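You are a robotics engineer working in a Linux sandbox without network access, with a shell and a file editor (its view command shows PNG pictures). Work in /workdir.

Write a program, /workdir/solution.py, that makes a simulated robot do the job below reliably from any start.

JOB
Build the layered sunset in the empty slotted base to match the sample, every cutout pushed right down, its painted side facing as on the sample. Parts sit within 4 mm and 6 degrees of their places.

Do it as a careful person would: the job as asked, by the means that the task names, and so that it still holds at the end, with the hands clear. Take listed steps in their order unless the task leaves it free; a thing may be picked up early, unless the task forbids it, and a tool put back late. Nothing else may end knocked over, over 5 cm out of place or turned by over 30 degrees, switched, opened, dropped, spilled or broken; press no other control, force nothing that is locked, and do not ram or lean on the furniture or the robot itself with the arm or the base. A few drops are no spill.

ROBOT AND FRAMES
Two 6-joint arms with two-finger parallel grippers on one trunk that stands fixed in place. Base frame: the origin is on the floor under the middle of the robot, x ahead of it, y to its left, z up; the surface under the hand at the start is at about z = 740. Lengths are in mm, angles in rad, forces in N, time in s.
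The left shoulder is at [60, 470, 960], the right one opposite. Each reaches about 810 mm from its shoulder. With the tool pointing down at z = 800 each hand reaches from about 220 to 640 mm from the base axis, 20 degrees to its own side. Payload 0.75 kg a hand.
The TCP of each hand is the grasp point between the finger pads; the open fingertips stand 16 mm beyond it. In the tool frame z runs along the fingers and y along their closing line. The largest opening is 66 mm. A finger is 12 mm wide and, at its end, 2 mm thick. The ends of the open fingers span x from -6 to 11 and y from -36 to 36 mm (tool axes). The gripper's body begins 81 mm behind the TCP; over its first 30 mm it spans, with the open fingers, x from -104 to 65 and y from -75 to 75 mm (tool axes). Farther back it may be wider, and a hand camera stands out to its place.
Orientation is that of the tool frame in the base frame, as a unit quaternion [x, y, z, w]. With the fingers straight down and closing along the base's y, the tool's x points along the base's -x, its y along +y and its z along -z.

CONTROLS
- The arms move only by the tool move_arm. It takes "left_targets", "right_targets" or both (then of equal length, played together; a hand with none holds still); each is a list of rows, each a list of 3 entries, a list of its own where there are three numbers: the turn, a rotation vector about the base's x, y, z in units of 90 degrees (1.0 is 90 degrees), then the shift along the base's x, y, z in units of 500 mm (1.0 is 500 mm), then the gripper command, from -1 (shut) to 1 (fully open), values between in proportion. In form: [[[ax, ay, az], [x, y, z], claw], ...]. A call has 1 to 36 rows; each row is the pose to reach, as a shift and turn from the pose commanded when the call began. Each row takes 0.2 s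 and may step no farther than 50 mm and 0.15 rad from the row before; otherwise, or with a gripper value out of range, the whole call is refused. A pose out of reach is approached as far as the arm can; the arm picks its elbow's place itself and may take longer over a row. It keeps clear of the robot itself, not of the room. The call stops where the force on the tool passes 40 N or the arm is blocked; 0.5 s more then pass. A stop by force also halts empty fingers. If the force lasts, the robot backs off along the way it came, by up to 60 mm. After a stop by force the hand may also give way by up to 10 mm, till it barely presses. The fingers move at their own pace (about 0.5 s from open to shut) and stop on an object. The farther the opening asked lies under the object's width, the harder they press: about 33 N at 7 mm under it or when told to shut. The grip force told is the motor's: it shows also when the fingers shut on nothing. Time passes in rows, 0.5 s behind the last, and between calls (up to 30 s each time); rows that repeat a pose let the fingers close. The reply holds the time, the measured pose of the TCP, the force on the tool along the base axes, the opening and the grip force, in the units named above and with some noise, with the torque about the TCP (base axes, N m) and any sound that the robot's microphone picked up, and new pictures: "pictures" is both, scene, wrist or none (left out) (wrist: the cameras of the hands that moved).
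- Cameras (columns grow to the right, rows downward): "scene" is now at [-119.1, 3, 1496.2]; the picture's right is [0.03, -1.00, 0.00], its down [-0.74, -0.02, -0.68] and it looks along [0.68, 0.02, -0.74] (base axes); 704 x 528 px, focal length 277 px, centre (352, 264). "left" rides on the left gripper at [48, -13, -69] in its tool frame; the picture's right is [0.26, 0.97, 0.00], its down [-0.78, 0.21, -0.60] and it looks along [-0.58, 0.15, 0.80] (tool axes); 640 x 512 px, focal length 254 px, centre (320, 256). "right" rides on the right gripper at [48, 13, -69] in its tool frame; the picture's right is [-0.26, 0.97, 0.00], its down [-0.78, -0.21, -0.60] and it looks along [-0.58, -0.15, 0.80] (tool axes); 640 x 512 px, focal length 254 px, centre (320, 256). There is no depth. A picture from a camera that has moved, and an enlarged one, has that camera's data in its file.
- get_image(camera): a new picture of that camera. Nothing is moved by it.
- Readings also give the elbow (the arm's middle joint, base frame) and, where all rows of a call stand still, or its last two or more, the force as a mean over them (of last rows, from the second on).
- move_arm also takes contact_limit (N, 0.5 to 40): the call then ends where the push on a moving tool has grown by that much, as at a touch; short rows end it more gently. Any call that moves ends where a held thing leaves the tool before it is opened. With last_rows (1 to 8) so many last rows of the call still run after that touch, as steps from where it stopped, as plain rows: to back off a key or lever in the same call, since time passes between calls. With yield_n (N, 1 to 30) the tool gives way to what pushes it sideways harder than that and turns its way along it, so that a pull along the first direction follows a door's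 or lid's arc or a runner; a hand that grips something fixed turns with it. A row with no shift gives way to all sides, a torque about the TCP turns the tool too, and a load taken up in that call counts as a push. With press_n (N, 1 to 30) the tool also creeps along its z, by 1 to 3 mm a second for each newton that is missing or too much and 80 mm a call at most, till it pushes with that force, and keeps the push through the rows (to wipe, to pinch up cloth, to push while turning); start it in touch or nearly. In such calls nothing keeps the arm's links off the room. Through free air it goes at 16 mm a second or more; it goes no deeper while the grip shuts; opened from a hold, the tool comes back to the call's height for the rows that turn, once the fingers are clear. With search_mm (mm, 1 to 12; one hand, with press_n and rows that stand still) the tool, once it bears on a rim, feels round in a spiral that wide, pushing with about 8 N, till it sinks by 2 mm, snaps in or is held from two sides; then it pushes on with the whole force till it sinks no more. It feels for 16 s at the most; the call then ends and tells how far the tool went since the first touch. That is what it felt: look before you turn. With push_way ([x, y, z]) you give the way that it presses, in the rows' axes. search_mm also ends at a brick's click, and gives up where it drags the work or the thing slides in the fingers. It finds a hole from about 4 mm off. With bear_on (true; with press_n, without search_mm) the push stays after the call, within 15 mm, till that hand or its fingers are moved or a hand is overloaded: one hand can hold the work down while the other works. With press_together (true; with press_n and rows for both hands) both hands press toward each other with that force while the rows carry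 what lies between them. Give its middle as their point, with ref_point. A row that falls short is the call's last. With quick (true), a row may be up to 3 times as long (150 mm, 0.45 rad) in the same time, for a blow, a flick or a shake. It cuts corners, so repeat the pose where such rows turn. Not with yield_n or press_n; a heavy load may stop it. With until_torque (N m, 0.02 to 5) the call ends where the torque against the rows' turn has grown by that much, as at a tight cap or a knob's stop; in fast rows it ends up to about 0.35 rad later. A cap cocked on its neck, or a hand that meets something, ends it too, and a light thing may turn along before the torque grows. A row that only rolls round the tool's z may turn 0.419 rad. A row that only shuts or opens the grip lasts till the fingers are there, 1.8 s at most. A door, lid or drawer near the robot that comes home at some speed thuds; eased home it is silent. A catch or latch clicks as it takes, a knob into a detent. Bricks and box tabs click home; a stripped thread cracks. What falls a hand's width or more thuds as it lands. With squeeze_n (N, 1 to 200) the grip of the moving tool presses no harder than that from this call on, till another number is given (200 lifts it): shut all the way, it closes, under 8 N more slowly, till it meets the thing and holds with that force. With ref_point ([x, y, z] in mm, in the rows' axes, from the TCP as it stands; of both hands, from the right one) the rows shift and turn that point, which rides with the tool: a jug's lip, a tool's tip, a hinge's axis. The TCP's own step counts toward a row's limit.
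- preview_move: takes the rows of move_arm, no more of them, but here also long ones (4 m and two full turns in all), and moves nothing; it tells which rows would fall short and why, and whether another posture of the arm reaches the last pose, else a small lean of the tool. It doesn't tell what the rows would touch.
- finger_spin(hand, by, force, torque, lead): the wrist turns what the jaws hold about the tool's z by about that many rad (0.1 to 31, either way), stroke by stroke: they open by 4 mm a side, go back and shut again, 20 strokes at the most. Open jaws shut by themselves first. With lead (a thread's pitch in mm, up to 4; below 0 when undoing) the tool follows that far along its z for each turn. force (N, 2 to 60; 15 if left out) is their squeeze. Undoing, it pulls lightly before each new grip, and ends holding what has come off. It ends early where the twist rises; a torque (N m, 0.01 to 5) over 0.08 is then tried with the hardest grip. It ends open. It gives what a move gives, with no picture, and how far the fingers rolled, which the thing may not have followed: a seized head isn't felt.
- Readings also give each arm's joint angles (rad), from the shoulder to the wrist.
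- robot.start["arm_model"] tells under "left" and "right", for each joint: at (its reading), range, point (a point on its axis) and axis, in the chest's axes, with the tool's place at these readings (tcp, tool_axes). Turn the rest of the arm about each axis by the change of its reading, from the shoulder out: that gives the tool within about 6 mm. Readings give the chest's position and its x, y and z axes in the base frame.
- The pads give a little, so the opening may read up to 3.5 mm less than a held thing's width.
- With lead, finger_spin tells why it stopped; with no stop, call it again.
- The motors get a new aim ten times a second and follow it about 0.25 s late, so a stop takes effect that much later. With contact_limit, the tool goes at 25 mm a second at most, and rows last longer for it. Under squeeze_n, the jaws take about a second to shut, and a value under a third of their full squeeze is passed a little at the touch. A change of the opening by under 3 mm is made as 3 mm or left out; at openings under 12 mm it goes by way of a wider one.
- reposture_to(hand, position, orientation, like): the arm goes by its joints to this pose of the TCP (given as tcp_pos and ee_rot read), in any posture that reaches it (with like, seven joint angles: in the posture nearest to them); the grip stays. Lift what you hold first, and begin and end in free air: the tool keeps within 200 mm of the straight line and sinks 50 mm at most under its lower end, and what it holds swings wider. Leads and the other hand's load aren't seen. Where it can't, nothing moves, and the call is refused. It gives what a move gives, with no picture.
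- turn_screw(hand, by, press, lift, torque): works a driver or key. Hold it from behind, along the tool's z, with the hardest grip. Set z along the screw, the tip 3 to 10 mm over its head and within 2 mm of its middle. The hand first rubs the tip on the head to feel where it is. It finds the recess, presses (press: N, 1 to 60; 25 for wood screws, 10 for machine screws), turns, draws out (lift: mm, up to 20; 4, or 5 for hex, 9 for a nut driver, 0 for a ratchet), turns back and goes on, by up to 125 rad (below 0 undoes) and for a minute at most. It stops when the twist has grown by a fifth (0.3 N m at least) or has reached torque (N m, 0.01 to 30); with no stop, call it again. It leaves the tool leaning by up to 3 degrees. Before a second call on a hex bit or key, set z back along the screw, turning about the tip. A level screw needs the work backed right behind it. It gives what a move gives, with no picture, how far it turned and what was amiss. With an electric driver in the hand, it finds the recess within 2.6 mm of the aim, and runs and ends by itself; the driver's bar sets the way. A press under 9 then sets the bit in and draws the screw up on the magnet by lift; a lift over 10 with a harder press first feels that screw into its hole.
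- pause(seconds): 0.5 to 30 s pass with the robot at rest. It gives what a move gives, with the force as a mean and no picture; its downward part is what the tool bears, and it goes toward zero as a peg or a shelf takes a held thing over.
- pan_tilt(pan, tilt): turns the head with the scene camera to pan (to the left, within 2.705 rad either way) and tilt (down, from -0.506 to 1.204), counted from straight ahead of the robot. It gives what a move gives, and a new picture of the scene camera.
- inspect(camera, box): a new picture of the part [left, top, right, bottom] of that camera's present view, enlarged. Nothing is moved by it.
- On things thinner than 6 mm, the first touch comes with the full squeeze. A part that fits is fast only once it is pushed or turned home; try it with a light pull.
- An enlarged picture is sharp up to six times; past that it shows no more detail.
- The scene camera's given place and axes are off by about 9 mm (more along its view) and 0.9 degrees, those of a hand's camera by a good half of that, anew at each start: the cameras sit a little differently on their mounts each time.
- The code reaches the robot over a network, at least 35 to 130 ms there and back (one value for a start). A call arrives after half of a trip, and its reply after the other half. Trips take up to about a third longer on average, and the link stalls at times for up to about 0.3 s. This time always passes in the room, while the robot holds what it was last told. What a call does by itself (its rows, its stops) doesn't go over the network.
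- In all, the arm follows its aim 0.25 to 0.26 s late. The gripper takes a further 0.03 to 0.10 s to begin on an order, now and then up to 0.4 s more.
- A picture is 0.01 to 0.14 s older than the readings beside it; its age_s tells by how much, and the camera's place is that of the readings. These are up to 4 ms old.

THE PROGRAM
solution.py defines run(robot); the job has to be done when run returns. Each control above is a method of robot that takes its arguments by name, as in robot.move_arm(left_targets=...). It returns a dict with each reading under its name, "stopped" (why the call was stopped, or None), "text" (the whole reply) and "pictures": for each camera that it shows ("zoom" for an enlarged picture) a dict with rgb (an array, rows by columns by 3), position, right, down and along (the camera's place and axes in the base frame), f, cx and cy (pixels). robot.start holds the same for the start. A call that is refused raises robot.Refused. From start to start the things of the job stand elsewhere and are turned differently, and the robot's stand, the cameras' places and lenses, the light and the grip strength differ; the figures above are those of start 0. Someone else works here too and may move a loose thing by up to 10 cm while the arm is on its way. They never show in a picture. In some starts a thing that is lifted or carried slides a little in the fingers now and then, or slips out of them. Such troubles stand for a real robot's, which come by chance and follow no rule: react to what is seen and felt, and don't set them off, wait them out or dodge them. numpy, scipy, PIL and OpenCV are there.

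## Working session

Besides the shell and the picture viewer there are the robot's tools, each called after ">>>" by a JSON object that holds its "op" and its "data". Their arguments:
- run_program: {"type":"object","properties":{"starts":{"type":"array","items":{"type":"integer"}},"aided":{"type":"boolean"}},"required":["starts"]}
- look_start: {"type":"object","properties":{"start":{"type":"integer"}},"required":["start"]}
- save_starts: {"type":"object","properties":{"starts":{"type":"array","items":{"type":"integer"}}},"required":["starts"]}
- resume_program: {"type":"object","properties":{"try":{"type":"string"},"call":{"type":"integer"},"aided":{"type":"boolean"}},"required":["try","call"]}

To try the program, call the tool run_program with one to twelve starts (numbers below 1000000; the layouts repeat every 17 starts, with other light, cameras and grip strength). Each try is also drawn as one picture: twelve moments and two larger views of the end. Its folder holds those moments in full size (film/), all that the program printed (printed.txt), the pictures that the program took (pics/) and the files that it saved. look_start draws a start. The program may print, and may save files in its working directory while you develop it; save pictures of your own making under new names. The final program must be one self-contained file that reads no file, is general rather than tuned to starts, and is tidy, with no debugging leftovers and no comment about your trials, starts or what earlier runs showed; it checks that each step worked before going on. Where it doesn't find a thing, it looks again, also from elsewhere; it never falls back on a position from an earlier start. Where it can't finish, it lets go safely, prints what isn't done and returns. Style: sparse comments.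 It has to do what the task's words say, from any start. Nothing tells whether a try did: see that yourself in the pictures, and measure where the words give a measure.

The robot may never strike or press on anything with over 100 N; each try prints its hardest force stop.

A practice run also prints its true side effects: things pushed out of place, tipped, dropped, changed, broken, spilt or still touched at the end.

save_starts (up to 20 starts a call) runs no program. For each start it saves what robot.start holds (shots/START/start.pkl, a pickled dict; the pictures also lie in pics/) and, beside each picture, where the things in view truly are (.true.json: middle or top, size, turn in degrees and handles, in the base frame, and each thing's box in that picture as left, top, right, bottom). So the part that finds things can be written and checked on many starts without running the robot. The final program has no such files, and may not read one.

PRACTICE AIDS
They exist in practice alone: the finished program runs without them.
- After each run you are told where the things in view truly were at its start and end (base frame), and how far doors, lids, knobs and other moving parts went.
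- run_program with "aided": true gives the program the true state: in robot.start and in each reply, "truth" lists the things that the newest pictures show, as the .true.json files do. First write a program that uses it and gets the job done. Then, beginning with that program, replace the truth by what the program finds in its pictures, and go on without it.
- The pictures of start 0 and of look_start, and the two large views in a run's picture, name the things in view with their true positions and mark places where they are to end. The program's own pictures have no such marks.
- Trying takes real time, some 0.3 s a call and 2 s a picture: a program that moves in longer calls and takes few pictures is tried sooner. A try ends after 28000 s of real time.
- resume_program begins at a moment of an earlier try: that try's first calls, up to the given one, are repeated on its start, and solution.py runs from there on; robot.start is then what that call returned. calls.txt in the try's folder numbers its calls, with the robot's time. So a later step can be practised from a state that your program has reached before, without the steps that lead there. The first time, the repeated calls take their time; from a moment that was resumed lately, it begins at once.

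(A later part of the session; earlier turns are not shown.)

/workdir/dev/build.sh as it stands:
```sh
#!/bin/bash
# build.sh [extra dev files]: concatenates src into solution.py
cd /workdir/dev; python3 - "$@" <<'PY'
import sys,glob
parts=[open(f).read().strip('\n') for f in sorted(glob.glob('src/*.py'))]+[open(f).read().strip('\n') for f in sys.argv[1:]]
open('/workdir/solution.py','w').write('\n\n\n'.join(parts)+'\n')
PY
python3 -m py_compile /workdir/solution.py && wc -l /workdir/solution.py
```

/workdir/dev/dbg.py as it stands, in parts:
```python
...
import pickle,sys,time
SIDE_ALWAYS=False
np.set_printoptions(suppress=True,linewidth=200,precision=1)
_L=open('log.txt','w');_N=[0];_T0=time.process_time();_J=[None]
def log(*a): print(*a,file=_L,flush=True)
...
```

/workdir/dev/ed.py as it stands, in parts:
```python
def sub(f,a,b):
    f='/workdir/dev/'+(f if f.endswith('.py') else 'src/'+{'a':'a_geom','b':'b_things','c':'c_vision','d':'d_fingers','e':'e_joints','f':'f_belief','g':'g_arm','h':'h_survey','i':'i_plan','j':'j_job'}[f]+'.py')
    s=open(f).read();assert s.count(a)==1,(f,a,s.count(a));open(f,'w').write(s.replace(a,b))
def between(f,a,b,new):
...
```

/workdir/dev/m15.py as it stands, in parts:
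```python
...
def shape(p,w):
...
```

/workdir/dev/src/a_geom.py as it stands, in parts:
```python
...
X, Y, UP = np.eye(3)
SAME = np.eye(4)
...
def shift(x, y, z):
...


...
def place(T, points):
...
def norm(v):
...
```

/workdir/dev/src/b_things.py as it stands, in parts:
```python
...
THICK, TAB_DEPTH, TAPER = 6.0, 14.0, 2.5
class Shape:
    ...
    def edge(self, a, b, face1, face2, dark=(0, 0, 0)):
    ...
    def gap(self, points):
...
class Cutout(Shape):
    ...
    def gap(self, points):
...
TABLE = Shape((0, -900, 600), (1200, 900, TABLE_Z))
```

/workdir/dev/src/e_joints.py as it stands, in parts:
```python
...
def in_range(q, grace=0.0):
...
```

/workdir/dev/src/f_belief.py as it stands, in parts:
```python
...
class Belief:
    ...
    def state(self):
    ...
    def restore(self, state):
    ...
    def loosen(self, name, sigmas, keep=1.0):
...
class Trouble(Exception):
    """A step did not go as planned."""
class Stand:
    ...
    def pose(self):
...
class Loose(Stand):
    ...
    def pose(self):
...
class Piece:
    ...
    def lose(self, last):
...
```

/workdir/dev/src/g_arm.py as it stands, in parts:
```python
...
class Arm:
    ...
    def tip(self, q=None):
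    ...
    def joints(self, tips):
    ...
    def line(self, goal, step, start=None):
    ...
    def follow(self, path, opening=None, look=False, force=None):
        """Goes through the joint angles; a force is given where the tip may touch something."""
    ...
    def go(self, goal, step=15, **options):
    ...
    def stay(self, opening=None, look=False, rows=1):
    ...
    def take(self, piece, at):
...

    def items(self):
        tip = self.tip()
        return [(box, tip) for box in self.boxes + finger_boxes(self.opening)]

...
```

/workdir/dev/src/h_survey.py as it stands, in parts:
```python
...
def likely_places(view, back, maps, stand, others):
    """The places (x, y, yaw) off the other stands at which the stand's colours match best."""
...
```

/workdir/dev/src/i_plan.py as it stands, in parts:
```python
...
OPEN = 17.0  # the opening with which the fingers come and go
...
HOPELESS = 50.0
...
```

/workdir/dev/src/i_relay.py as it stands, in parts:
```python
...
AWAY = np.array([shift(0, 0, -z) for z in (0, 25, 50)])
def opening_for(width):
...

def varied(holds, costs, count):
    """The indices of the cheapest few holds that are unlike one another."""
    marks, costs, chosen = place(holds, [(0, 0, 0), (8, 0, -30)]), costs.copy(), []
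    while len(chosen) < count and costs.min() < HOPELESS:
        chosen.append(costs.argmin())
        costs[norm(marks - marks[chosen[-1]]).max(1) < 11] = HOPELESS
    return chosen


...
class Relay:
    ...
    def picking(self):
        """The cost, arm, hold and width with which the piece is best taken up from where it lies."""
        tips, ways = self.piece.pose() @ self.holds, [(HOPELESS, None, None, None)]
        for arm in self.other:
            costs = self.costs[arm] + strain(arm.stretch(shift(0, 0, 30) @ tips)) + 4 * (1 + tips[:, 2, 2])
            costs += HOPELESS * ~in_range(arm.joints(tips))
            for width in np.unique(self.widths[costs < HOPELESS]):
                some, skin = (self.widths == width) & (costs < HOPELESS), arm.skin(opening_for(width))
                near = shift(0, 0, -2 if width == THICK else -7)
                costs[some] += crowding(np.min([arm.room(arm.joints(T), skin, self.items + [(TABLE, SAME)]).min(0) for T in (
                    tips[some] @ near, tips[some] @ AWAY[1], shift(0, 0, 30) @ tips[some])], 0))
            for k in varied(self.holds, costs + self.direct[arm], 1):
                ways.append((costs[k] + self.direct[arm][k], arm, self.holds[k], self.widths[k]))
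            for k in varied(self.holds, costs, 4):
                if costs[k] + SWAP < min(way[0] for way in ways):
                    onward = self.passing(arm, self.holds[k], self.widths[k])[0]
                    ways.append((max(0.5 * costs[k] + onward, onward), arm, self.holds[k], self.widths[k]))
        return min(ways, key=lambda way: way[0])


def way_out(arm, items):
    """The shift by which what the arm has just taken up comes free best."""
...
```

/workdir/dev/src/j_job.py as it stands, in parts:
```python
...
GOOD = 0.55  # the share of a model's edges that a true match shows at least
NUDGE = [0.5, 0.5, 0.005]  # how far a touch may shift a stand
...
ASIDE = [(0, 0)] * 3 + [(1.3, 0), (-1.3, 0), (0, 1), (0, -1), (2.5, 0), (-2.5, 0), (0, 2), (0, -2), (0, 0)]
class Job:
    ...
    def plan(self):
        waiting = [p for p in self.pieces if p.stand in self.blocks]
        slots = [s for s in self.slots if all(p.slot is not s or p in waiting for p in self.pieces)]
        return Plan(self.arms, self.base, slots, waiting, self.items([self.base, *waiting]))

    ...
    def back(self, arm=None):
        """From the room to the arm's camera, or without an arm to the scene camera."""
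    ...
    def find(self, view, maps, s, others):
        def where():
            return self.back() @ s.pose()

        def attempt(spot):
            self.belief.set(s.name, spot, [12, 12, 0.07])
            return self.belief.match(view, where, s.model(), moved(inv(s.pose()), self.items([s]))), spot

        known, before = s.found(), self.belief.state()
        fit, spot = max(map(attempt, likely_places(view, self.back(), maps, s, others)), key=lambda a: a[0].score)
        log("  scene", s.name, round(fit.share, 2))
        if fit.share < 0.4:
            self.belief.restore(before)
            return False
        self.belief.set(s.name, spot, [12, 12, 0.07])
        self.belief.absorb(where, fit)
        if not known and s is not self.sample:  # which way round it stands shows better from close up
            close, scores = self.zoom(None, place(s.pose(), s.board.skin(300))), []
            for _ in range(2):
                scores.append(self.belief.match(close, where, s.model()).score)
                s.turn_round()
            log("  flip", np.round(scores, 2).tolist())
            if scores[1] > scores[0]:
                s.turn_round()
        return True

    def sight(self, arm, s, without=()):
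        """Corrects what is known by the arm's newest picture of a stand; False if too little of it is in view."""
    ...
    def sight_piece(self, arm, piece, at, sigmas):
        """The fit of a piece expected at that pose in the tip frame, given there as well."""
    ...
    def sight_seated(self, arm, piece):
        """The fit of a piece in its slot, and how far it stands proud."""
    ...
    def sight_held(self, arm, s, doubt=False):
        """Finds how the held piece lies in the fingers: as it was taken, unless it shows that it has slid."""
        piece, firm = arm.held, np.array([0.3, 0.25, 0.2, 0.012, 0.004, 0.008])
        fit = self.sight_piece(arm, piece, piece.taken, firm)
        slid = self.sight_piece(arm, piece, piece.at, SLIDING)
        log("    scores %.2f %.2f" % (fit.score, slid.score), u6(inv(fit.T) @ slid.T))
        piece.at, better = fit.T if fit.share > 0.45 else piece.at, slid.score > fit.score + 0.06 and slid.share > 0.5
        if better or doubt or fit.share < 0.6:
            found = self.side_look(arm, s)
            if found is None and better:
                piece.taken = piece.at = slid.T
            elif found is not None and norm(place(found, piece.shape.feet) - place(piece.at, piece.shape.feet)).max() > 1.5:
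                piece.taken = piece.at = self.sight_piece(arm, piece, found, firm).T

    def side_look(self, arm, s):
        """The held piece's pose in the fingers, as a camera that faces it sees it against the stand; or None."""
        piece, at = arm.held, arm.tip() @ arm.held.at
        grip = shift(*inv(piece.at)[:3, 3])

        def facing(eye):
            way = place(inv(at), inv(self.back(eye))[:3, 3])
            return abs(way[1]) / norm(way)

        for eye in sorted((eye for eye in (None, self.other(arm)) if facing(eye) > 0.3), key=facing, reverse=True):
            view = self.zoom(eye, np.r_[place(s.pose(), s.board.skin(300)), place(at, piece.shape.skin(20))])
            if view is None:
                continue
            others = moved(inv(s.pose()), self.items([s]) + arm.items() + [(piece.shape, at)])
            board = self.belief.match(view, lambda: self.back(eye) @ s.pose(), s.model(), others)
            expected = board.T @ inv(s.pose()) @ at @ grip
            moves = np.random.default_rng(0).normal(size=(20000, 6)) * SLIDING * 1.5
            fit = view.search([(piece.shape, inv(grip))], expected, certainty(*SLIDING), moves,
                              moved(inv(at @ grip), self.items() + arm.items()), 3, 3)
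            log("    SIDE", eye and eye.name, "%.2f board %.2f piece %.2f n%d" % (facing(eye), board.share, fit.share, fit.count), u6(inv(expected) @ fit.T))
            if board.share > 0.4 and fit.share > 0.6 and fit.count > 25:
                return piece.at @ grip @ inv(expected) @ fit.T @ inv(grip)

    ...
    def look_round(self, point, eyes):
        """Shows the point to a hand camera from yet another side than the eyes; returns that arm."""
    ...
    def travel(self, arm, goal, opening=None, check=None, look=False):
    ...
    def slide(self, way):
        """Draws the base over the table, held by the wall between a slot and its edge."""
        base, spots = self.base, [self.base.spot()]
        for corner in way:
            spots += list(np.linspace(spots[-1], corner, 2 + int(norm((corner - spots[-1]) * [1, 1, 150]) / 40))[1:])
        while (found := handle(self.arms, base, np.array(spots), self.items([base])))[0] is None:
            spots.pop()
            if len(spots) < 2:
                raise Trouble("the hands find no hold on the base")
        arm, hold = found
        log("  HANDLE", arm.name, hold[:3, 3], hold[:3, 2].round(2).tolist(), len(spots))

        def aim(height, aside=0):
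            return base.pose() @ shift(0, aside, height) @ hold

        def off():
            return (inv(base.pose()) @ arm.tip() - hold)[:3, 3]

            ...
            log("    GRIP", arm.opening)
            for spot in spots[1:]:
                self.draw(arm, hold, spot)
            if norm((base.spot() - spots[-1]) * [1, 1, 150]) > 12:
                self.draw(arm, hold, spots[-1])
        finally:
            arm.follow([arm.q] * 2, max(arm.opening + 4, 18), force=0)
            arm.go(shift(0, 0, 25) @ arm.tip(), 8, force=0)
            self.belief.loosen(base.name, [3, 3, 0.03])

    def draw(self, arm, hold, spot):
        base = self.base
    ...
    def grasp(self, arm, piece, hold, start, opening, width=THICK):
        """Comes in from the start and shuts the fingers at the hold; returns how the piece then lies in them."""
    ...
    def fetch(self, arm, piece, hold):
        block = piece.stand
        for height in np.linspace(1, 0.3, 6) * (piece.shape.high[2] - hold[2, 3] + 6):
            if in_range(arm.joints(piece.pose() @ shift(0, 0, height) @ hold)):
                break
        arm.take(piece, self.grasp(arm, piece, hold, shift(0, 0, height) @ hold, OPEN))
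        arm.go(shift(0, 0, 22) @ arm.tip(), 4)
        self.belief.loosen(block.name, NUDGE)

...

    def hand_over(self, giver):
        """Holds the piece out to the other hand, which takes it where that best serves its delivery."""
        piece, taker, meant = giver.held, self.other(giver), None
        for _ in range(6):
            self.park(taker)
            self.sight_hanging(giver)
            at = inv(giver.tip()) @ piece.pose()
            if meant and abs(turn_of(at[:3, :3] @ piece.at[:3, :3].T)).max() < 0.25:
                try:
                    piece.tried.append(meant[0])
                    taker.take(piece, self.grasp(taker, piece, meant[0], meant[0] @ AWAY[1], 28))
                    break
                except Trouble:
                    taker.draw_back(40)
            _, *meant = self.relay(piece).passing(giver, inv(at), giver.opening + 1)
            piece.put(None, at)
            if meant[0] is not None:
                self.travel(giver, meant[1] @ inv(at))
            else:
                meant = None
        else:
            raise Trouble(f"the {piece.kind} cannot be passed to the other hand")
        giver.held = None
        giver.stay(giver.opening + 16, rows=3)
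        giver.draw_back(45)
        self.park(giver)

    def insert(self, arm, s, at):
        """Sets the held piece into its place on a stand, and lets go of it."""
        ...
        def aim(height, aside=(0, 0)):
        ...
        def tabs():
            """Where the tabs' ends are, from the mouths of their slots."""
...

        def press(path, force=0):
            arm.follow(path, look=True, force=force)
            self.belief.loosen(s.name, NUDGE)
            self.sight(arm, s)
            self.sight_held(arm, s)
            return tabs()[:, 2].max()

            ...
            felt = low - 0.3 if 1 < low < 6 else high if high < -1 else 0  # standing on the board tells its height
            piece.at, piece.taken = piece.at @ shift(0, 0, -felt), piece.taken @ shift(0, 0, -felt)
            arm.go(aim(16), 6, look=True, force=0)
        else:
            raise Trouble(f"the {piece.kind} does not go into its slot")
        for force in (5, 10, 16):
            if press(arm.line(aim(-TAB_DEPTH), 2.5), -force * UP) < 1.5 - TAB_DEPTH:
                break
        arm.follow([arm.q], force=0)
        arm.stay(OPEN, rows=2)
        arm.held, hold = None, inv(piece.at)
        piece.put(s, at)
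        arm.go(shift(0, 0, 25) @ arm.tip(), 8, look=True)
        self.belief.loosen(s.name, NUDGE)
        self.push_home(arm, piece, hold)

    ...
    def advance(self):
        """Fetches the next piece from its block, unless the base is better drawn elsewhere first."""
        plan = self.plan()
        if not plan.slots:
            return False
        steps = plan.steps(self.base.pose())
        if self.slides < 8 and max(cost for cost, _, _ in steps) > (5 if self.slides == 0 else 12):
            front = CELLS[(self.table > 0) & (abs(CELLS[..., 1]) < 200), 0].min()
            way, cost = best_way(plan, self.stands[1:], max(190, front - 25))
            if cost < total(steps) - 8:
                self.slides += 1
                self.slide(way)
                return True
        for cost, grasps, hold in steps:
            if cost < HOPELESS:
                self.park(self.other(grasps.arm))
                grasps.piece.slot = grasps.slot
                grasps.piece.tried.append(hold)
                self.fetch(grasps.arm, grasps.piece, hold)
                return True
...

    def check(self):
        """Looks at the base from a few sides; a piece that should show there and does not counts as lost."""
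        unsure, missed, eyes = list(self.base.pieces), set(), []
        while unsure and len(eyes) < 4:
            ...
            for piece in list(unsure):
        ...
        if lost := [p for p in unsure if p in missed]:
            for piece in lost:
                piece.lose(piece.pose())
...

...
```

```bash
cd /workdir/dev; cat ed.py; cat > /tmp/e.py <<'E'
import sys; sys.path.insert(0,'/workdir/dev')
from ed import *
sub('j','''        waiting = [p for p in self.pieces if p.stand in self.blocks]
''','''        waiting = [p for p in self.pieces if p.stand in self.blocks]
        waiting = [p for p in waiting if len(p.tried) < 2] or waiting  # troublesome ones come last
''')
sub('j','''        fit, spot = max(map(attempt, likely_places(view, self.back(), maps, s, others)), key=lambda a: a[0].score)
        log("  scene", s.name, round(fit.share, 2))
        if fit.share < 0.4:
''','''        spots = likely_places(view, self.back(), maps, s, others) + ([s.spot()] if known else [])
        fit, spot = max(map(attempt, spots), key=lambda a: a[0].score)
        log("  scene", s.name, round(fit.share, 2))
        if fit.share < (GOOD if known else 0.4):
''')
between('j','''        piece.at, better = fit.T if''','''    def side_look''','''        piece.at, better = fit.T if fit.share > 0.45 else piece.at, slid.score > fit.score + 0.06 and slid.share > 0.5
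        found = self.side_look(arm, s) if better or doubt or fit.share < 0.6 else None
        if found is None and better:  # it does not slide upwards, but seen edge-on it may seem to
            rise = (place(inv(piece.at) @ slid.T, feet) - feet)[:, 2].mean()
            found = arm.lowered(slid.T, rise if 0 < rise < 4 else 0)
        if found is not None and norm(place(found, feet) - place(piece.at, feet)).max() > (0.8 if doubt else 1.5):
            piece.taken = piece.at = self.sight_piece(arm, piece, found, firm).T

''')
sub('j','''        piece, firm = arm.held, np.array([0.3, 0.25, 0.2, 0.012, 0.004, 0.008])
''','''        piece, feet, firm = arm.held, arm.held.shape.feet, np.array([0.3, 0.25, 0.2, 0.012, 0.004, 0.008])
''')
sub('g','''    def items(self):
''','''    def lowered(self, at, by):
        """That pose of the held piece, made so much lower along the camera's line of sight to its tabs."""
        ray = self.held.shape.feet.mean(0) - inv(self.fingers @ at)[:3, 3]
        return at @ shift(-by * ray[0] / ray[2], 0, -by)

    def items(self):
''')
between('j','''        def press(path, force=0):''','''        arm.follow([arm.q], force=0)
        arm.stay(OPEN, rows=2)
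        arm.held, hold''','''        def hover(aside):
            """Where the arm comes to rest is partly chance, so it tries till that is over the slot."""
            for _ in range(6):
                lead = arm.lead.state()
                arm.follow(arm.joints(np.array([aim(height, aside) for height in (14, 14, 3.5)])))
                log("    HOVER", tabs().round(1).tolist())
                if tabs()[:, 2].min() > 11:
                    arm.lead.restore(lead)
                    arm.go(aim(40), 6, force=0)
                    raise Trouble(f"something is in the way of the {piece.kind}")
                if abs((tabs()[:, :2] - aside) * [0.7, 1]).max() < 0.8:
                    return

        def press(height, aside=(0, 0), force=0):
            """Lowers the tabs to that height; returns the height that the hand's way tells of."""
            arm.follow(arm.line(aim(height, aside), 2.5), look=True, force=-force * UP)
            self.belief.loosen(s.name, NUDGE)
            self.sight(arm, s)
            reached = tabs()[:, 2].max()
            self.sight_held(arm, s)
            return reached

        self.travel(arm, aim(18), check=s, look=True)
        for attempt, aside in enumerate(ASIDE):
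            self.sight(arm, s)
            self.sight_held(arm, s, doubt=attempt > 0 or piece.tries > 1 or piece.last is not None)
            hover(aside)
            if min(press(-7, aside), tabs()[:, 2].max()) < -3.5:
                for force in (5, 10, 16):
                    press(-TAB_DEPTH, force=force)
                    if tabs()[:, 2].max() < 1.5 - TAB_DEPTH:
                        break
                if tabs()[:, 2].max() < -5:
                    break
            low, high = tabs()[:, 2].min(), tabs()[:, 2].max()
            felt = low - 0.3 if 1 < low < 8 else high if high < -1 else 0  # standing on the board tells its height
            piece.at, piece.taken = arm.lowered(piece.at, felt), arm.lowered(piece.taken, felt)
            arm.go(aim(16), 6, look=True, force=0)
        else:
            raise Trouble(f"the {piece.kind} does not go into its slot")
''')
between('j','''        arm.go(shift(0, 0, 22) @ arm.tip(), 4)
''','''    def hand_over''','''        self.lift(arm)

    def pick_up(self, arm, piece, hold, width):
        try:
            arm.take(piece, self.grasp(arm, piece, hold, hold @ AWAY[1], opening_for(width), width))
        except Trouble:
            piece.lose(piece.pose())
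            raise
        self.lift(arm)

    def lift(self, arm):
        """Lifts the piece just taken; if it sticks in a slot and the board comes along, it is let down again."""
        piece, start = arm.held, arm.tip()
        boards = [s for s in self.stands if slotted(piece.shape, start @ piece.at, s.items())]
        arm.go((shift(0, 0, 22) if boards else way_out(arm, self.items() + [(TABLE, SAME)])) @ start, 4, look=True, force=0)
        for s in boards or self.stands[:3]:
            self.belief.loosen(s.name, NUDGE)
        try:
            for s in boards:
                self.sight(arm, s)
        except Trouble:
            arm.go(start, 4, force=0)
            arm.held = None
            piece.lose(start @ piece.at)
            arm.stay(OPEN, rows=2)
            raise

''')
sub('src/i_relay.py','''def varied(''','''def slotted(shape, at, items):
    """Whether a cutout at that pose has a tab in any board among the items."""
    return any(board.gap(place(inv(T) @ at, shape.feet)).min() < -1.5 for board, T in items if isinstance(board, Board))


def varied(''')
sub('src/i_relay.py','''        tips, ways = self.piece.pose() @ self.holds, [(HOPELESS, None, None, None)]
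''','''        tips, ways = self.piece.pose() @ self.holds, [(HOPELESS, None, None, None)]
        jamming = slotted(self.piece.shape, self.piece.pose(), self.items) * (abs(self.holds[:, 1, 1]) < 0.99)
''')
sub('src/i_relay.py','''            costs += HOPELESS * ~in_range(arm.joints(tips))
''','''            costs += HOPELESS * (jamming | ~in_range(arm.joints(tips)))
''')
sub('j','''            if len(spots) < 2:
                raise Trouble("the hands find no hold on the base")
''','''            if len(spots) < 2:
                return
''')
between('j','''        unsure, missed, eyes =''','''            for piece in lost:''','''        seen, eyes = {piece: np.zeros(2) for piece in self.base.pieces}, []  # edge points found in place, and shown

        def sound(piece):
            return seen[piece][0] >= 0.65 * seen[piece][1]

        while len(eyes) < 4 and (unsure := [p for p in seen if seen[p][1] < 40 or not sound(p)]):
            arm = self.look_round(self.base.pose()[:3, 3], eyes)
            for piece in unsure:
                fit, proud = self.sight_seated(arm, piece)
                log("    CHECK", piece.kind, "%.2f/%d %.1f" % (fit.share, fit.shown, proud))
                seen[piece] += fit.count * (abs(proud) < 2.5), fit.shown
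        if lost := [p for p in seen if seen[p][1] > 25 and not sound(p)]:
''')
sub('dbg.py','SIDE_ALWAYS=False\n','')
E
python3 /tmp/e.py && ./build.sh dbg.py x7.py; sed -n '/def insert/,/def push_home/p' src/j_job.py | tail -14
```

```text
def sub(f,a,b):
    f='/workdir/dev/'+(f if f.endswith('.py') else 'src/'+{'a':'a_geom','b':'b_things','c':'c_vision','d':'d_fingers','e':'e_joints','f':'f_belief','g':'g_arm','h':'h_survey','i':'i_plan','j':'j_job'}[f]+'.py')
    s=open(f).read();assert s.count(a)==1,(f,a,s.count(a));open(f,'w').write(s.replace(a,b))
def between(f,a,b,new):
    f='/workdir/dev/'+(f if f.endswith('.py') else 'src/'+{'a':'a_geom','b':'b_things','c':'c_vision','d':'d_fingers','e':'e_joints','f':'f_belief','g':'g_arm','h':'h_survey','i':'i_plan','j':'j_job'}[f]+'.py')
    s=open(f).read();assert s.count(a)==1,(f,a,s.count(a));i=s.index(a);j=s.index(b,i+1) if b else len(s);open(f,'w').write(s[:i]+new+s[j:])
2295 /workdir/solution.py
            felt = low - 0.3 if 1 < low < 8 else high if high < -1 else 0  # standing on the board tells its height
            piece.at, piece.taken = arm.lowered(piece.at, felt), arm.lowered(piece.taken, felt)
            arm.go(aim(16), 6, look=True, force=0)
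        else:
            raise Trouble(f"the {piece.kind} does not go into its slot")
        arm.follow([arm.q], force=0)
        arm.stay(OPEN, rows=2)
        arm.held, hold = None, inv(piece.at)
        piece.put(s, at)
        arm.go(shift(0, 0, 25) @ arm.tip(), 8, look=True)
        self.belief.loosen(s.name, NUDGE)
        self.push_home(arm, piece, hold)

    def push_home(self, arm, piece, hold):
```

```bash
cd /workdir/dev; cat > /tmp/e.py <<'E'
import sys; sys.path.insert(0,'/workdir/dev')
from ed import *
sub('j','len(p.tried) < 2]','len(p.tried) < 3]')
sub('j','''            if len(spots) < 2:
                return
''','''            if len(spots) < 2:
                return False
''')
sub('j','''"""Draws the base over the table, held by the wall between a slot and its edge."""''','''"""Draws the base over the table, held by the wall between a slot and its edge; False if there is no such hold."""''')
sub('j','''            self.belief.loosen(base.name, [3, 3, 0.03])
''','''            self.belief.loosen(base.name, [3, 3, 0.03])
        return True
''')
sub('j','''                self.slide(way)
                return True
''','''                if self.slide(way):
                    return True
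''')
E
python3 /tmp/e.py && ./build.sh dbg.py x7.py; cat rs.sh; cat summ.py
```

```text
2296 /workdir/solution.py
#!/bin/bash
# rescue summary
for d in /workdir/runs/$1*; do echo "== $d"; grep -E "^(DROP|TROUBLE|LOCATED|PICK|HAND|  SEEK|    HUNG|    GRASP XX)" $d/log.txt | sed 's/ from place . of block .//; s/array//' | cut -c1-${2:-150}; tail -n 2 $d/printed.txt; done
import sys,re,glob
for d in sorted(sum((glob.glob('/workdir/runs/%s_*'%a) for a in sys.argv[1:]),[])):
    try: L=open(d+'/log.txt').read().split('\n')
    except: continue
    out=[];cur=None;mins={}
    for l in L:
        if l.startswith('FETCH'): arm=re.search(' (left|right) ',l).group(1)[0].upper()
        if l.startswith(' INSERT'): cur=[l.split()[1][:4]+arm,0,0];out.append(cur)
        elif 'HOVER' in l: cur[1]+=1
        elif ' TAB [' in l: cur[2]+=1
        elif l.startswith('TROUBLE'): out.append(['<'+l[8:60]+'>'])
        elif l.startswith('SLIDE'): out.append(['SLIDE'])
        elif 'SOUND' in l: out.append([l.strip()[:80]])
        m=re.search(r'sight (\w+)[ 12]* (\d\.\d+)',l) or re.search(r'(FINGERS) (\d\.\d+)',l) or re.search(r'(scene) \D+\d? (\d\.\d+)',l)
        if m: mins[m.group(1)]=min(mins.get(m.group(1),9),float(m.group(2)))
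    print(d.split('/')[-1],' '.join(c[0] if len(c)==1 else '%s%d/%d'%tuple(c) for c in out),mins)
```

>>> {"op": "run_program", "data": {"starts": [0,2,9,10,12,13], "aided": true}}

```text
start 0: the program ran to its end; ended at 1420 s after 500 calls; force stops 0; side effects: none; picture: runs/039_start0/film.png
truly, at the start (base frame, mm): slotted base middle [442.0, -63.0, 752.0], turned -15.0 degrees; sky panel middle [484.0, 275.0, 828.0], turned -96.0 degrees; lighthouse cutout middle [439.0, 375.0, 793.0], turned -96.0 degrees; cloud cutout middle [430.0, 291.0, 804.0], turned -96.0 degrees; tall pine cutout middle [420.0, 196.0, 791.0], turned -96.0 degrees; hill cutout middle [380.0, 341.0, 773.0], turned -96.0 degrees; short pine cutout middle [366.0, 207.0, 779.0], turned -96.0 degrees; mountain cutout middle [550.0, -345.0, 788.0], turned -87.0 degrees; sun cutout middle [490.0, -258.0, 804.0], turned -87.0 degrees; sailboat cutout middle [495.0, -348.0, 788.0], turned -87.0 degrees; cloud cutout middle [499.0, -437.0, 804.0], turned -87.0 degrees; wave cutout middle [440.0, -350.0, 763.0], turned -87.0 degrees; drying block middle [429.0, 281.0, 750.0], turned -96.0 degrees; drying block middle [495.0, -348.0, 750.0], turned -87.0 degrees
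truly, at the end (base frame, mm): slotted base middle [326.0, -38.0, 752.0], turned -48.0 degrees; sky panel middle [367.0, 0.0, 832.0], turned -48.0 degrees; lighthouse cutout middle [367.0, -125.0, 797.0], turned -48.0 degrees; cloud cutout middle [190.0, 41.0, 759.0], turned 176.0 degrees; tall pine cutout middle [394.0, 248.0, 763.0], turned -163.0 degrees; hill cutout middle [261.0, -8.0, 777.0], turned -48.0 degrees; short pine cutout middle [254.0, -41.0, 783.0], turned -48.0 degrees; mountain cutout middle [326.0, -38.0, 792.0], turned -48.0 degrees; sun cutout middle [347.0, -20.0, 808.0], turned -48.0 degrees; sailboat cutout middle [323.0, -76.0, 792.0], turned -48.0 degrees; cloud cutout middle [392.0, -70.0, 808.0], turned -48.0 degrees; wave cutout middle [319.0, -114.0, 767.0], turned -48.0 degrees; drying block middle [493.0, -348.0, 750.0], turned -87.0 degrees; drying block middle [425.0, 282.0, 750.0], turned -97.0 degrees
Looking again: the hill has slipped from the fingers
Looking again: the cloud has slipped from the fingers
Looking again: the cloud is not to be seen
Looking again: the cloud is not to be seen
Looking again: the sky has slipped from the fingers
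Looking again: the sky from place 1 of block 1 is not where it was
Looking again: the block 1 is not where it was
Looking again: the block 1 is not where it was
Looking again: the block 1 is not where it was
Looking again: the block 1 is not where it was
Looking again: the block 1 is not where it was
Looking again: the block 1 is not where it was
Looking again: the block 1 is not where it was
Looking again: the block 1 is not where it was
Looking again: the block 1 is not where it was
Looking again: the block 1 is not where it was
Looking again: the block 1 is not where it was
Looking again: the block 1 is not where it was
Looking again: the block 1 is not where it was
Looking again: the fingers shut on 0.0 mm, not on the tall pine
Looking again: the fingers shut on 0.0 mm, not on the tall pine
Looking again: the fingers shut on 0.0 mm, not on the tall pine
Looking again: the block 1 is not where it was
Looking again: the fingers shut on 0.0 mm, not on the tall pine
Looking again: the fingers shut on 0.0 mm, not on the tall pine
Not done; missing from the base: cloud, tall pine
calls 500 cpu 339 placed 9 fell ['sky', 'cloud', 'hill']

start 2: the program ran to its end; ended at 1073 s after 377 calls; force stops 0; side effects: none; picture: runs/039_start2/film.png
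truly, at the start (base frame, mm): slotted base middle [476.0, 75.0, 752.0], turned -32.0 degrees; sky panel middle [507.0, 371.0, 828.0], turned -114.0 degrees; lighthouse cutout middle [495.0, 480.0, 793.0], turned -114.0 degrees; cloud cutout middle [460.0, 402.0, 804.0], turned -114.0 degrees; tall pine cutout middle [422.0, 315.0, 791.0], turned -114.0 degrees; hill cutout middle [428.0, 466.0, 773.0], turned -114.0 degrees; short pine cutout middle [374.0, 342.0, 779.0], turned -114.0 degrees; mountain cutout middle [588.0, -276.0, 788.0], turned -75.0 degrees; sun cutout middle [512.0, -203.0, 804.0], turned -75.0 degrees; sailboat cutout middle [535.0, -290.0, 788.0], turned -75.0 degrees; cloud cutout middle [557.0, -377.0, 804.0], turned -75.0 degrees; wave cutout middle [481.0, -304.0, 763.0], turned -75.0 degrees; drying block middle [456.0, 393.0, 750.0], turned -114.0 degrees; drying block middle [535.0, -290.0, 750.0], turned -75.0 degrees
truly, at the end (base frame, mm): slotted base middle [318.0, -24.0, 752.0], turned -62.0 degrees; sky panel middle [368.0, 2.0, 832.0], turned -62.0 degrees; lighthouse cutout middle [338.0, -119.0, 797.0], turned -61.0 degrees; cloud cutout middle [310.0, 49.0, 808.0], turned -61.0 degrees; tall pine cutout middle [222.0, 36.0, 795.0], turned -61.0 degrees; hill cutout middle [262.0, 21.0, 777.0], turned -61.0 degrees; short pine cutout middle [247.0, -10.0, 783.0], turned -61.0 degrees; mountain cutout middle [318.0, -25.0, 792.0], turned -62.0 degrees; sun cutout middle [343.0, -11.0, 808.0], turned -62.0 degrees; sailboat cutout middle [306.0, -60.0, 792.0], turned -61.0 degrees; cloud cutout middle [375.0, -71.0, 808.0], turned -62.0 degrees; wave cutout middle [293.0, -96.0, 767.0], turned -62.0 degrees; drying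 block middle [455.0, 394.0, 750.0], turned -114.0 degrees
Looking again: the lighthouse has slipped from the fingers
Looking again: the sailboat has slipped from the fingers
Looking again: the sun has slipped from the fingers
Looking again: the sky has slipped from the fingers
Looking again: the sky from place 1 of block 1 is not where it was
Looking again: the sky from place 1 of block 1 is not where it was
Looking again: the sky from place 1 of block 1 is not where it was
Looking again: the sky from place 1 of block 1 is not where it was
Looking again: the sky from place 1 of block 1 is not where it was
The sunset is built.
calls 377 cpu 238 placed 11 fell ['sky', 'lighthouse', 'sun', 'sailboat']

start 9: the program ran to its end; ended at 869 s after 329 calls; force stops 0; side effects: none; picture: runs/039_start9/film.png
truly, at the start (base frame, mm): slotted base middle [448.0, -5.0, 752.0], turned 36.0 degrees; sky panel middle [366.0, 308.0, 828.0], turned -97.0 degrees; lighthouse cutout middle [323.0, 409.0, 793.0], turned -97.0 degrees; cloud cutout middle [313.0, 325.0, 804.0], turned -97.0 degrees; tall pine cutout middle [301.0, 230.0, 791.0], turned -97.0 degrees; hill cutout middle [263.0, 376.0, 773.0], turned -97.0 degrees; short pine cutout middle [247.0, 242.0, 779.0], turned -97.0 degrees; mountain cutout middle [457.0, -286.0, 788.0], turned -74.0 degrees; sun cutout middle [379.0, -215.0, 804.0], turned -74.0 degrees; sailboat cutout middle [404.0, -301.0, 788.0], turned -74.0 degrees; cloud cutout middle [430.0, -388.0, 804.0], turned -74.0 degrees; wave cutout middle [351.0, -317.0, 763.0], turned -74.0 degrees; drying block middle [311.0, 315.0, 750.0], turned -97.0 degrees; drying block middle [404.0, -301.0, 750.0], turned -74.0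 degrees
truly, at the end (base frame, mm): slotted base middle [302.0, 22.0, 752.0], turned 65.0 degrees; sky panel middle [251.0, 46.0, 832.0], turned 65.0 degrees; lighthouse cutout middle [366.0, 93.0, 797.0], turned 66.0 degrees; cloud cutout middle [305.0, 96.0, 808.0], turned 65.0 degrees; tall pine cutout middle [311.0, -90.0, 795.0], turned 65.0 degrees; hill cutout middle [299.0, -50.0, 777.0], turned 65.0 degrees; short pine cutout middle [333.0, -43.0, 783.0], turned 65.0 degrees; mountain cutout middle [302.0, 22.0, 792.0], turned 65.0 degrees; sun cutout middle [276.0, 34.0, 808.0], turned 65.0 degrees; sailboat cutout middle [338.0, 34.0, 792.0], turned 65.0 degrees; cloud cutout middle [248.0, -27.0, 808.0], turned 65.0 degrees; wave cutout middle [374.0, 45.0, 767.0], turned 65.0 degrees; drying block middle [310.0, 316.0, 750.0], turned -97.0 degrees; drying block middle [403.0, -302.0, 750.0], turned -74.0 degrees
Looking again: the short pine has slipped from the fingers
Looking again: the mountain has slipped from the fingers
Looking again: the cloud has slipped from the fingers
Looking again: the sky has slipped from the fingers
The sunset is built.
calls 329 cpu 148 placed 11 fell ['sky', 'short pine', 'mountain', 'cloud']

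start 10: the program ran to its end; ended at 844 s after 358 calls; force stops 0; side effects: none; picture: runs/039_start10/film.png
truly, at the start (base frame, mm): slotted base middle [427.0, -1.0, 752.0], turned -37.0 degrees; sky panel middle [341.0, 320.0, 828.0], turned -95.0 degrees; lighthouse cutout middle [294.0, 419.0, 793.0], turned -95.0 degrees; cloud cutout middle [287.0, 335.0, 804.0], turned -95.0 degrees; tall pine cutout middle [279.0, 240.0, 791.0], turned -95.0 degrees; hill cutout middle [236.0, 384.0, 773.0], turned -95.0 degrees; short pine cutout middle [225.0, 250.0, 779.0], turned -95.0 degrees; mountain cutout middle [437.0, -347.0, 788.0], turned -110.0 degrees; sun cutout middle [416.0, -244.0, 804.0], turned -110.0 degrees; sailboat cutout middle [385.0, -328.0, 788.0], turned -110.0 degrees; cloud cutout middle [355.0, -413.0, 804.0], turned -110.0 degrees; wave cutout middle [334.0, -310.0, 763.0], turned -110.0 degrees; drying block middle [286.0, 325.0, 750.0], turned -95.0 degrees; drying block middle [385.0, -328.0, 750.0], turned -110.0 degrees
truly, at the end (base frame, mm): slotted base middle [311.0, -45.0, 752.0], turned -67.0 degrees; sky panel middle [362.0, -23.0, 832.0], turned -67.0 degrees; lighthouse cutout middle [320.0, -140.0, 797.0], turned -67.0 degrees; cloud cutout middle [283.0, 335.0, 804.0], turned -94.0 degrees; tall pine cutout middle [221.0, 24.0, 795.0], turned -67.0 degrees; hill cutout middle [259.0, 6.0, 777.0], turned -67.0 degrees; short pine cutout middle [241.0, -23.0, 783.0], turned -67.0 degrees; mountain cutout middle [311.0, -45.0, 792.0], turned -67.0 degrees; sun cutout middle [336.0, -34.0, 808.0], turned -67.0 degrees; sailboat cutout middle [295.0, -80.0, 792.0], turned -67.0 degrees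; cloud cutout middle [362.0, -96.0, 808.0], turned -67.0 degrees; wave cutout middle [279.0, -115.0, 767.0], turned -67.0 degrees; drying block middle [283.0, 325.0, 750.0], turned -95.0 degrees; drying block middle [382.0, -329.0, 750.0], turned -110.0 degrees
Looking again: the cloud has slipped from the fingers
Looking again: the sky has slipped from the fingers
Looking again: the tall pine has slipped from the fingers
Looking again: a cutout or its slot is out of reach
Looking again: a cutout or its slot is out of reach
Looking again: a cutout or its slot is out of reach
Looking again: a cutout or its slot is out of reach
Looking again: a cutout or its slot is out of reach
Looking again: a cutout or its slot is out of reach
Looking again: a cutout or its slot is out of reach
Looking again: a cutout or its slot is out of reach
Looking again: a cutout or its slot is out of reach
Looking again: a cutout or its slot is out of reach
Looking again: a cutout or its slot is out of reach
Looking again: a cutout or its slot is out of reach
Looking again: a cutout or its slot is out of reach
Looking again: a cutout or its slot is out of reach
Looking again: a cutout or its slot is out of reach
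Looking again: a cutout or its slot is out of reach
Looking again: a cutout or its slot is out of reach
Looking again: a cutout or its slot is out of reach
Looking again: a cutout or its slot is out of reach
Looking again: a cutout or its slot is out of reach
Looking again: a cutout or its slot is out of reach
Looking again: a cutout or its slot is out of reach
Not done; missing from the base: cloud
calls 358 cpu 187 placed 10 fell ['sky', 'cloud', 'tall pine']

start 12: the program ran to its end; ended at 963 s after 347 calls; force stops 0; side effects: none; picture: runs/039_start12/film.png
truly, at the start (base frame, mm): slotted base middle [345.0, 44.0, 752.0], turned -170.0 degrees; sky panel middle [363.0, 348.0, 828.0], turned -73.0 degrees; lighthouse cutout middle [282.0, 423.0, 793.0], turned -73.0 degrees; cloud cutout middle [307.0, 341.0, 804.0], turned -73.0 degrees; tall pine cutout middle [335.0, 250.0, 791.0], turned -73.0 degrees; hill cutout middle [242.0, 368.0, 773.0], turned -73.0 degrees; short pine cutout middle [281.0, 239.0, 779.0], turned -73.0 degrees; mountain cutout middle [476.0, -299.0, 788.0], turned -106.0 degrees; sun cutout middle [449.0, -197.0, 804.0], turned -106.0 degrees; sailboat cutout middle [424.0, -283.0, 788.0], turned -106.0 degrees; cloud cutout middle [399.0, -370.0, 804.0], turned -106.0 degrees; wave cutout middle [371.0, -268.0, 763.0], turned -106.0 degrees; drying block middle [310.0, 332.0, 750.0], turned -73.0 degrees; drying block middle [424.0, -283.0, 750.0], turned -106.0 degrees; glued sunset sample middle [631.0, 139.0, 862.0], turned -102.0 degrees
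truly, at the end (base frame, mm): slotted base middle [342.0, 46.0, 752.0], turned -168.0 degrees; sky panel middle [354.0, -9.0, 832.0], turned -168.0 degrees; lighthouse cutout middle [246.0, 54.0, 797.0], turned -168.0 degrees; cloud cutout middle [309.0, 344.0, 804.0], turned -73.0 degrees; tall pine cutout middle [426.0, 121.0, 795.0], turned -168.0 degrees; hill cutout middle [401.0, 87.0, 777.0], turned -168.0 degrees; short pine cutout middle [375.0, 110.0, 783.0], turned -168.0 degrees; mountain cutout middle [342.0, 46.0, 792.0], turned -168.0 degrees; sun cutout middle [348.0, 19.0, 808.0], turned -168.0 degrees; sailboat cutout middle [311.0, 68.0, 792.0], turned -168.0 degrees; cloud cutout middle [281.0, 4.0, 808.0], turned -168.0 degrees; wave cutout middle [279.0, 90.0, 767.0], turned -168.0 degrees; drying block middle [313.0, 334.0, 750.0], turned -73.0 degrees; drying block middle [421.0, -283.0, 750.0], turned -106.0 degrees
Looking again: the cloud has slipped from the fingers
Looking again: the cloud has slipped from the fingers
Looking again: the sky has slipped from the fingers
Looking again: the tall pine has slipped from the fingers
Looking again: the base is not where it was
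Looking again: a cutout or its slot is out of reach
Looking again: a cutout or its slot is out of reach
Looking again: a cutout or its slot is out of reach
Looking again: a cutout or its slot is out of reach
Looking again: a cutout or its slot is out of reach
Looking again: a cutout or its slot is out of reach
Looking again: a cutout or its slot is out of reach
Looking again: a cutout or its slot is out of reach
Looking again: a cutout or its slot is out of reach
Looking again: a cutout or its slot is out of reach
Looking again: a cutout or its slot is out of reach
Looking again: a cutout or its slot is out of reach
Looking again: a cutout or its slot is out of reach
Looking again: a cutout or its slot is out of reach
Looking again: a cutout or its slot is out of reach
Looking again: a cutout or its slot is out of reach
Looking again: a cutout or its slot is out of reach
Looking again: a cutout or its slot is out of reach
Looking again: a cutout or its slot is out of reach
Looking again: a cutout or its slot is out of reach
Not done; missing from the base: cloud
calls 347 cpu 227 placed 10 fell ['sky', 'cloud', 'tall pine', 'cloud']

start 13: the program ran to its end; ended at 2608 s after 1186 calls; force stops 1, the hardest at 40 N; side effects: bay peaks is still touched; picture: runs/039_start13/film.png
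truly, at the start (base frame, mm): slotted base middle [430.0, 125.0, 752.0], turned 176.0 degrees; sky panel middle [441.0, 447.0, 828.0], turned -64.0 degrees; lighthouse cutout middle [349.0, 508.0, 793.0], turned -64.0 degrees; cloud cutout middle [387.0, 432.0, 804.0], turned -64.0 degrees; tall pine cutout middle [429.0, 347.0, 791.0], turned -64.0 degrees; hill cutout middle [318.0, 448.0, 773.0], turned -64.0 degrees; short pine cutout middle [377.0, 327.0, 779.0], turned -64.0 degrees; mountain cutout middle [443.0, -106.0, 788.0], turned -66.0 degrees; sun cutout middle [357.0, -46.0, 804.0], turned -66.0 degrees; sailboat cutout middle [393.0, -128.0, 788.0], turned -66.0 degrees; cloud cutout middle [429.0, -210.0, 804.0], turned -66.0 degrees; wave cutout middle [343.0, -150.0, 763.0], turned -66.0 degrees; drying block middle [393.0, -128.0, 750.0], turned -66.0 degrees; drying block middle [391.0, 423.0, 750.0], turned -64.0 degrees; glued sunset sample middle [736.0, 80.0, 862.0], turned -81.0 degrees
truly, at the end (base frame, mm): slotted base middle [327.0, 96.0, 752.0], turned -159.0 degrees; sky panel middle [347.0, 43.0, 832.0], turned -159.0 degrees; lighthouse cutout middle [232.0, 89.0, 797.0], turned -159.0 degrees; cloud cutout middle [274.0, 45.0, 808.0], turned -159.0 degrees; tall pine cutout middle [398.0, 183.0, 795.0], turned -159.0 degrees; hill cutout middle [379.0, 145.0, 777.0], turned -159.0 degrees; short pine cutout middle [353.0, 88.0, 767.0], turned 76.0 degrees; mountain cutout middle [223.0, 53.0, 1037.0], turned -142.0 degrees; sun cutout middle [337.0, 72.0, 809.0], turned -159.0 degrees; sailboat cutout middle [293.0, 112.0, 792.0], turned -159.0 degrees; cloud cutout middle [363.0, 75.0, 782.0], turned -85.0 degrees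; wave cutout middle [259.0, 129.0, 767.0], turned -159.0 degrees; drying block middle [390.0, -121.0, 750.0], turned -66.0 degrees; drying block middle [390.0, 424.0, 750.0], turned -64.0 degrees
Looking again: the sun has slipped from the fingers
Looking again: the wave has slipped from the fingers
Looking again: a move was stopped: stopped in row 7 (left hand): the force on the tool passed its limit at 40 N (the readings are from after the stop); the commanded pose is now the measured one
Looking again: the base is not where it was
Looking again: the base is not where it was
Looking again: the mountain does not go into its slot
Looking again: the mountain does not go into its slot
Looking again: the base is not where it was
Looking again: the cloud has slipped from the fingers
Looking again: the sky has slipped from the fingers
Looking again: not in place: short pine, mountain, cloud
Looking again: the short pine is not to be seen
Looking again: the short pine is not to be seen
Looking again: the mountain has slipped from the fingers
Looking again: the mountain does not sit in its slot
Looking again: the mountain does not go into its slot
Looking again: the mountain does not sit in its slot
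Looking again: the base is not where it was
Looking again: not in place: mountain
Looking again: the base is not where it was
Looking again: the left arm cannot be drawn back
Looking again: the left arm cannot be drawn back
Looking again: the left arm cannot be drawn back
Looking again: the left arm cannot be drawn back
Looking again: the left arm cannot be drawn back
Not done; missing from the base: short pine, mountain, cloud
calls 1186 cpu 734 placed 8 fell ['sky', 'short pine', 'mountain', 'sun', 'cloud', 'wave']
```

```bash
cd /workdir/runs; f(){ grep -E "^(DROP|TROUBLE|LOCATED|PICK|HAND_|FETCH| INSERT|SLID)" $1/log.txt | sed 's/ from place . of block .//; s/array//; s/  */ /g; s/ cpu.*//' | cut -c1-130; }; f 039_start10 | sed -n '/DROP cloud/,$p' | uniq | head -30; echo; f 039_start12 | sed -n '/DROP cloud/,$p' | uniq | head -44; echo; f 039_start13 | sed -n '/DROP wave/,$p' | head -16
```

```text
DROP cloud 11 31
TROUBLE #204 the cloud has slipped from the fingers
LOCATED #211 cloud ('cloud', ([282.7, 336.5, 768. ]), 'normal 65')
FETCH sky left hold [-40. 0. 115.] z [0.29, 0.0, -0.96] D 309
DROP sky 15 32
TROUBLE #223 the sky has slipped from the fingers
LOCATED #230 sky ('sky', ([374.6, 319.7, 754.3]), 'normal 90')
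PICK sky left w 6.0 hold [ 0. 0. 125.] z [0.29, 0.0, -0.96] at [374.8 319.6 879.3] down 17 D 348
 INSERT sky D 529
PICK cloud left w 6.0 hold [ 0. 0. 81.] z [-0.52, 0.0, -0.86] at [316.8 334. 841.4] down 39 D 416
 INSERT cloud D 329
FETCH tall pine left hold [ 0. 0. 50.] z [0.05, 0.0, -1.0] D 310
DROP tall pine 19 29
TROUBLE #296 the tall pine has slipped from the fingers
LOCATED #304 tall pine ('tall pine', ([234.2, 140.2, 745.9]), 'normal 18')
PICK tall pine left w 34.5 hold [ 0. 9.8 26.9] z [0.0, 0.98, -0.21] at [239.4 112.1 744.7] down 6 D 380
HAND_OVER from left 32.9
 INSERT tall pine D 460
TROUBLE #336 a cutout or its slot is out of reach
TROUBLE #338 a cutout or its slot is out of reach
TROUBLE #339 a cutout or its slot is out of reach
TROUBLE #340 a cutout or its slot is out of reach
TROUBLE #341 a cutout or its slot is out of reach
TROUBLE #342 a cutout or its slot is out of reach
TROUBLE #343 a cutout or its slot is out of reach
TROUBLE #344 a cutout or its slot is out of reach
TROUBLE #345 a cutout or its slot is out of reach
TROUBLE #346 a cutout or its slot is out of reach
TROUBLE #347 a cutout or its slot is out of reach
TROUBLE #348 a cutout or its slot is out of reach

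DROP cloud 15 35
TROUBLE #32 the cloud has slipped from the fingers
LOCATED #39 cloud ('cloud', ([330.5, 289.5, 763.6]), 'normal 1')
FETCH hill left hold [20. 0. 20.] z [-0.29, 0.0, -0.96] D 272
 INSERT hill D 477
FETCH short pine left hold [ 0. 0. 32.] z [-0.05, 0.0, -1.0] D 329
 INSERT short pine D 477
FETCH mountain right hold [30. 0. 34.] z [-0.29, 0.0, -0.96] D 400
 INSERT mountain D 536
FETCH sun right hold [ 0. 0. 80.] z [-0.41, 0.0, -0.91] D 419
 INSERT sun D 521
FETCH cloud right hold [ 0. 0. 81.] z [-0.29, 0.0, -0.96] D 335
DROP cloud 31 40
TROUBLE #125 the cloud has slipped from the fingers
LOCATED #133 cloud ('cloud', ([ 217.8, -100.2, 752. ]), 'normal 56')
PICK cloud right w 8.0 hold [ 0.5 2.9 30.6] z [0.17, 0.96, 0.2] at [204.7 -72.4 754. ] down 49 D 503
HAND_OVER from right 6.7
 INSERT cloud D 549
FETCH wave right hold [17. 0. 8.] z [-0.29, 0.0, -0.96] D 312
 INSERT wave D 565
FETCH sailboat right hold [ 1. 0. 47.] z [-0.52, 0.0, -0.86] D 340
 INSERT sailboat D 538
FETCH sky left hold [ 40. 0. 115.] z [-0.29, 0.0, -0.96] D 414
DROP sky 9 38
TROUBLE #201 the sky has slipped from the fingers
LOCATED #208 sky ('sky', ([375.7, 429.4, 760.4]), 'normal 7')
PICK sky left w 28.0 hold [ 80. 10. -10.] z [0.0, 1.0, 0.0] at [419.2 362.3 746. ] down 7 D 399
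HAND_OVER from left 25.4
 INSERT sky D 511
PICK cloud left w 8.0 hold [ 0. -3. 55.] z [0.0, -1.0, 0.0] at [314.9 342.3 760.5] down 1 D 283
HAND_OVER from left 6.7
HAND_OVER from right 4.8
 INSERT cloud D 252
FETCH tall pine left hold [ 0. 0. 50.] z [-0.17, 0.0, -0.98] D 385
DROP tall pine 28 35
TROUBLE #293 the tall pine has slipped from the fingers
LOCATED #300 tall pine ('tall pine', ([425.7, 119.2, 770.2]), 'normal 90')
PICK tall pine left w 6.0 hold [ 0. 0. 36.] z [0.29, 0.0, -0.96] at [419.1 117.6 805.5] down 6 D 521
TROUBLE #305 the base is not where it was
LOCATED #314 tall pine ('base', ([423.1, 123.6, 764. ]), 'normal 90')
FETCH lighthouse left hold [ 0. 0. 52.] z [-0.17, 0.0, -0.98] D 254
 INSERT lighthouse D 452
TROUBLE #327 a cutout or its slot is out of reach
TROUBLE #329 a cutout or its slot is out of reach

DROP wave 34 43
TROUBLE #103 the wave has slipped from the fingers
LOCATED #110 wave ('base', ([267.6, 264.1, 764. ]), 'normal 90')
FETCH sailboat left hold [ 0. 0. 36.] z [0.62, 0.0, -0.79] D 550
 INSERT sailboat D 438
FETCH cloud left hold [ 0. 0. 81.] z [0.05, 0.0, -1.0] D 339
 INSERT cloud D 366
SLIDE [316.6 206.2 177.6] -> [330.6 94.2 197.6]
TROUBLE #155 a move was stopped: stopped in row 7 (left hand): the force on the tool passed its limit at 40 N (the readings are fr
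SLID [328.5 129.2 182.7]
SLIDE [331.1 115.9 183.5] -> [345.1 87.9 203.5]
SLID [347.7 98.5 200.7]
FETCH hill left hold [-20. 0. 20.] z [-0.17, 0.0, -0.98] D 272
 INSERT hill D 462
TROUBLE #179 the base is not where it was
 INSERT hill D 459
```

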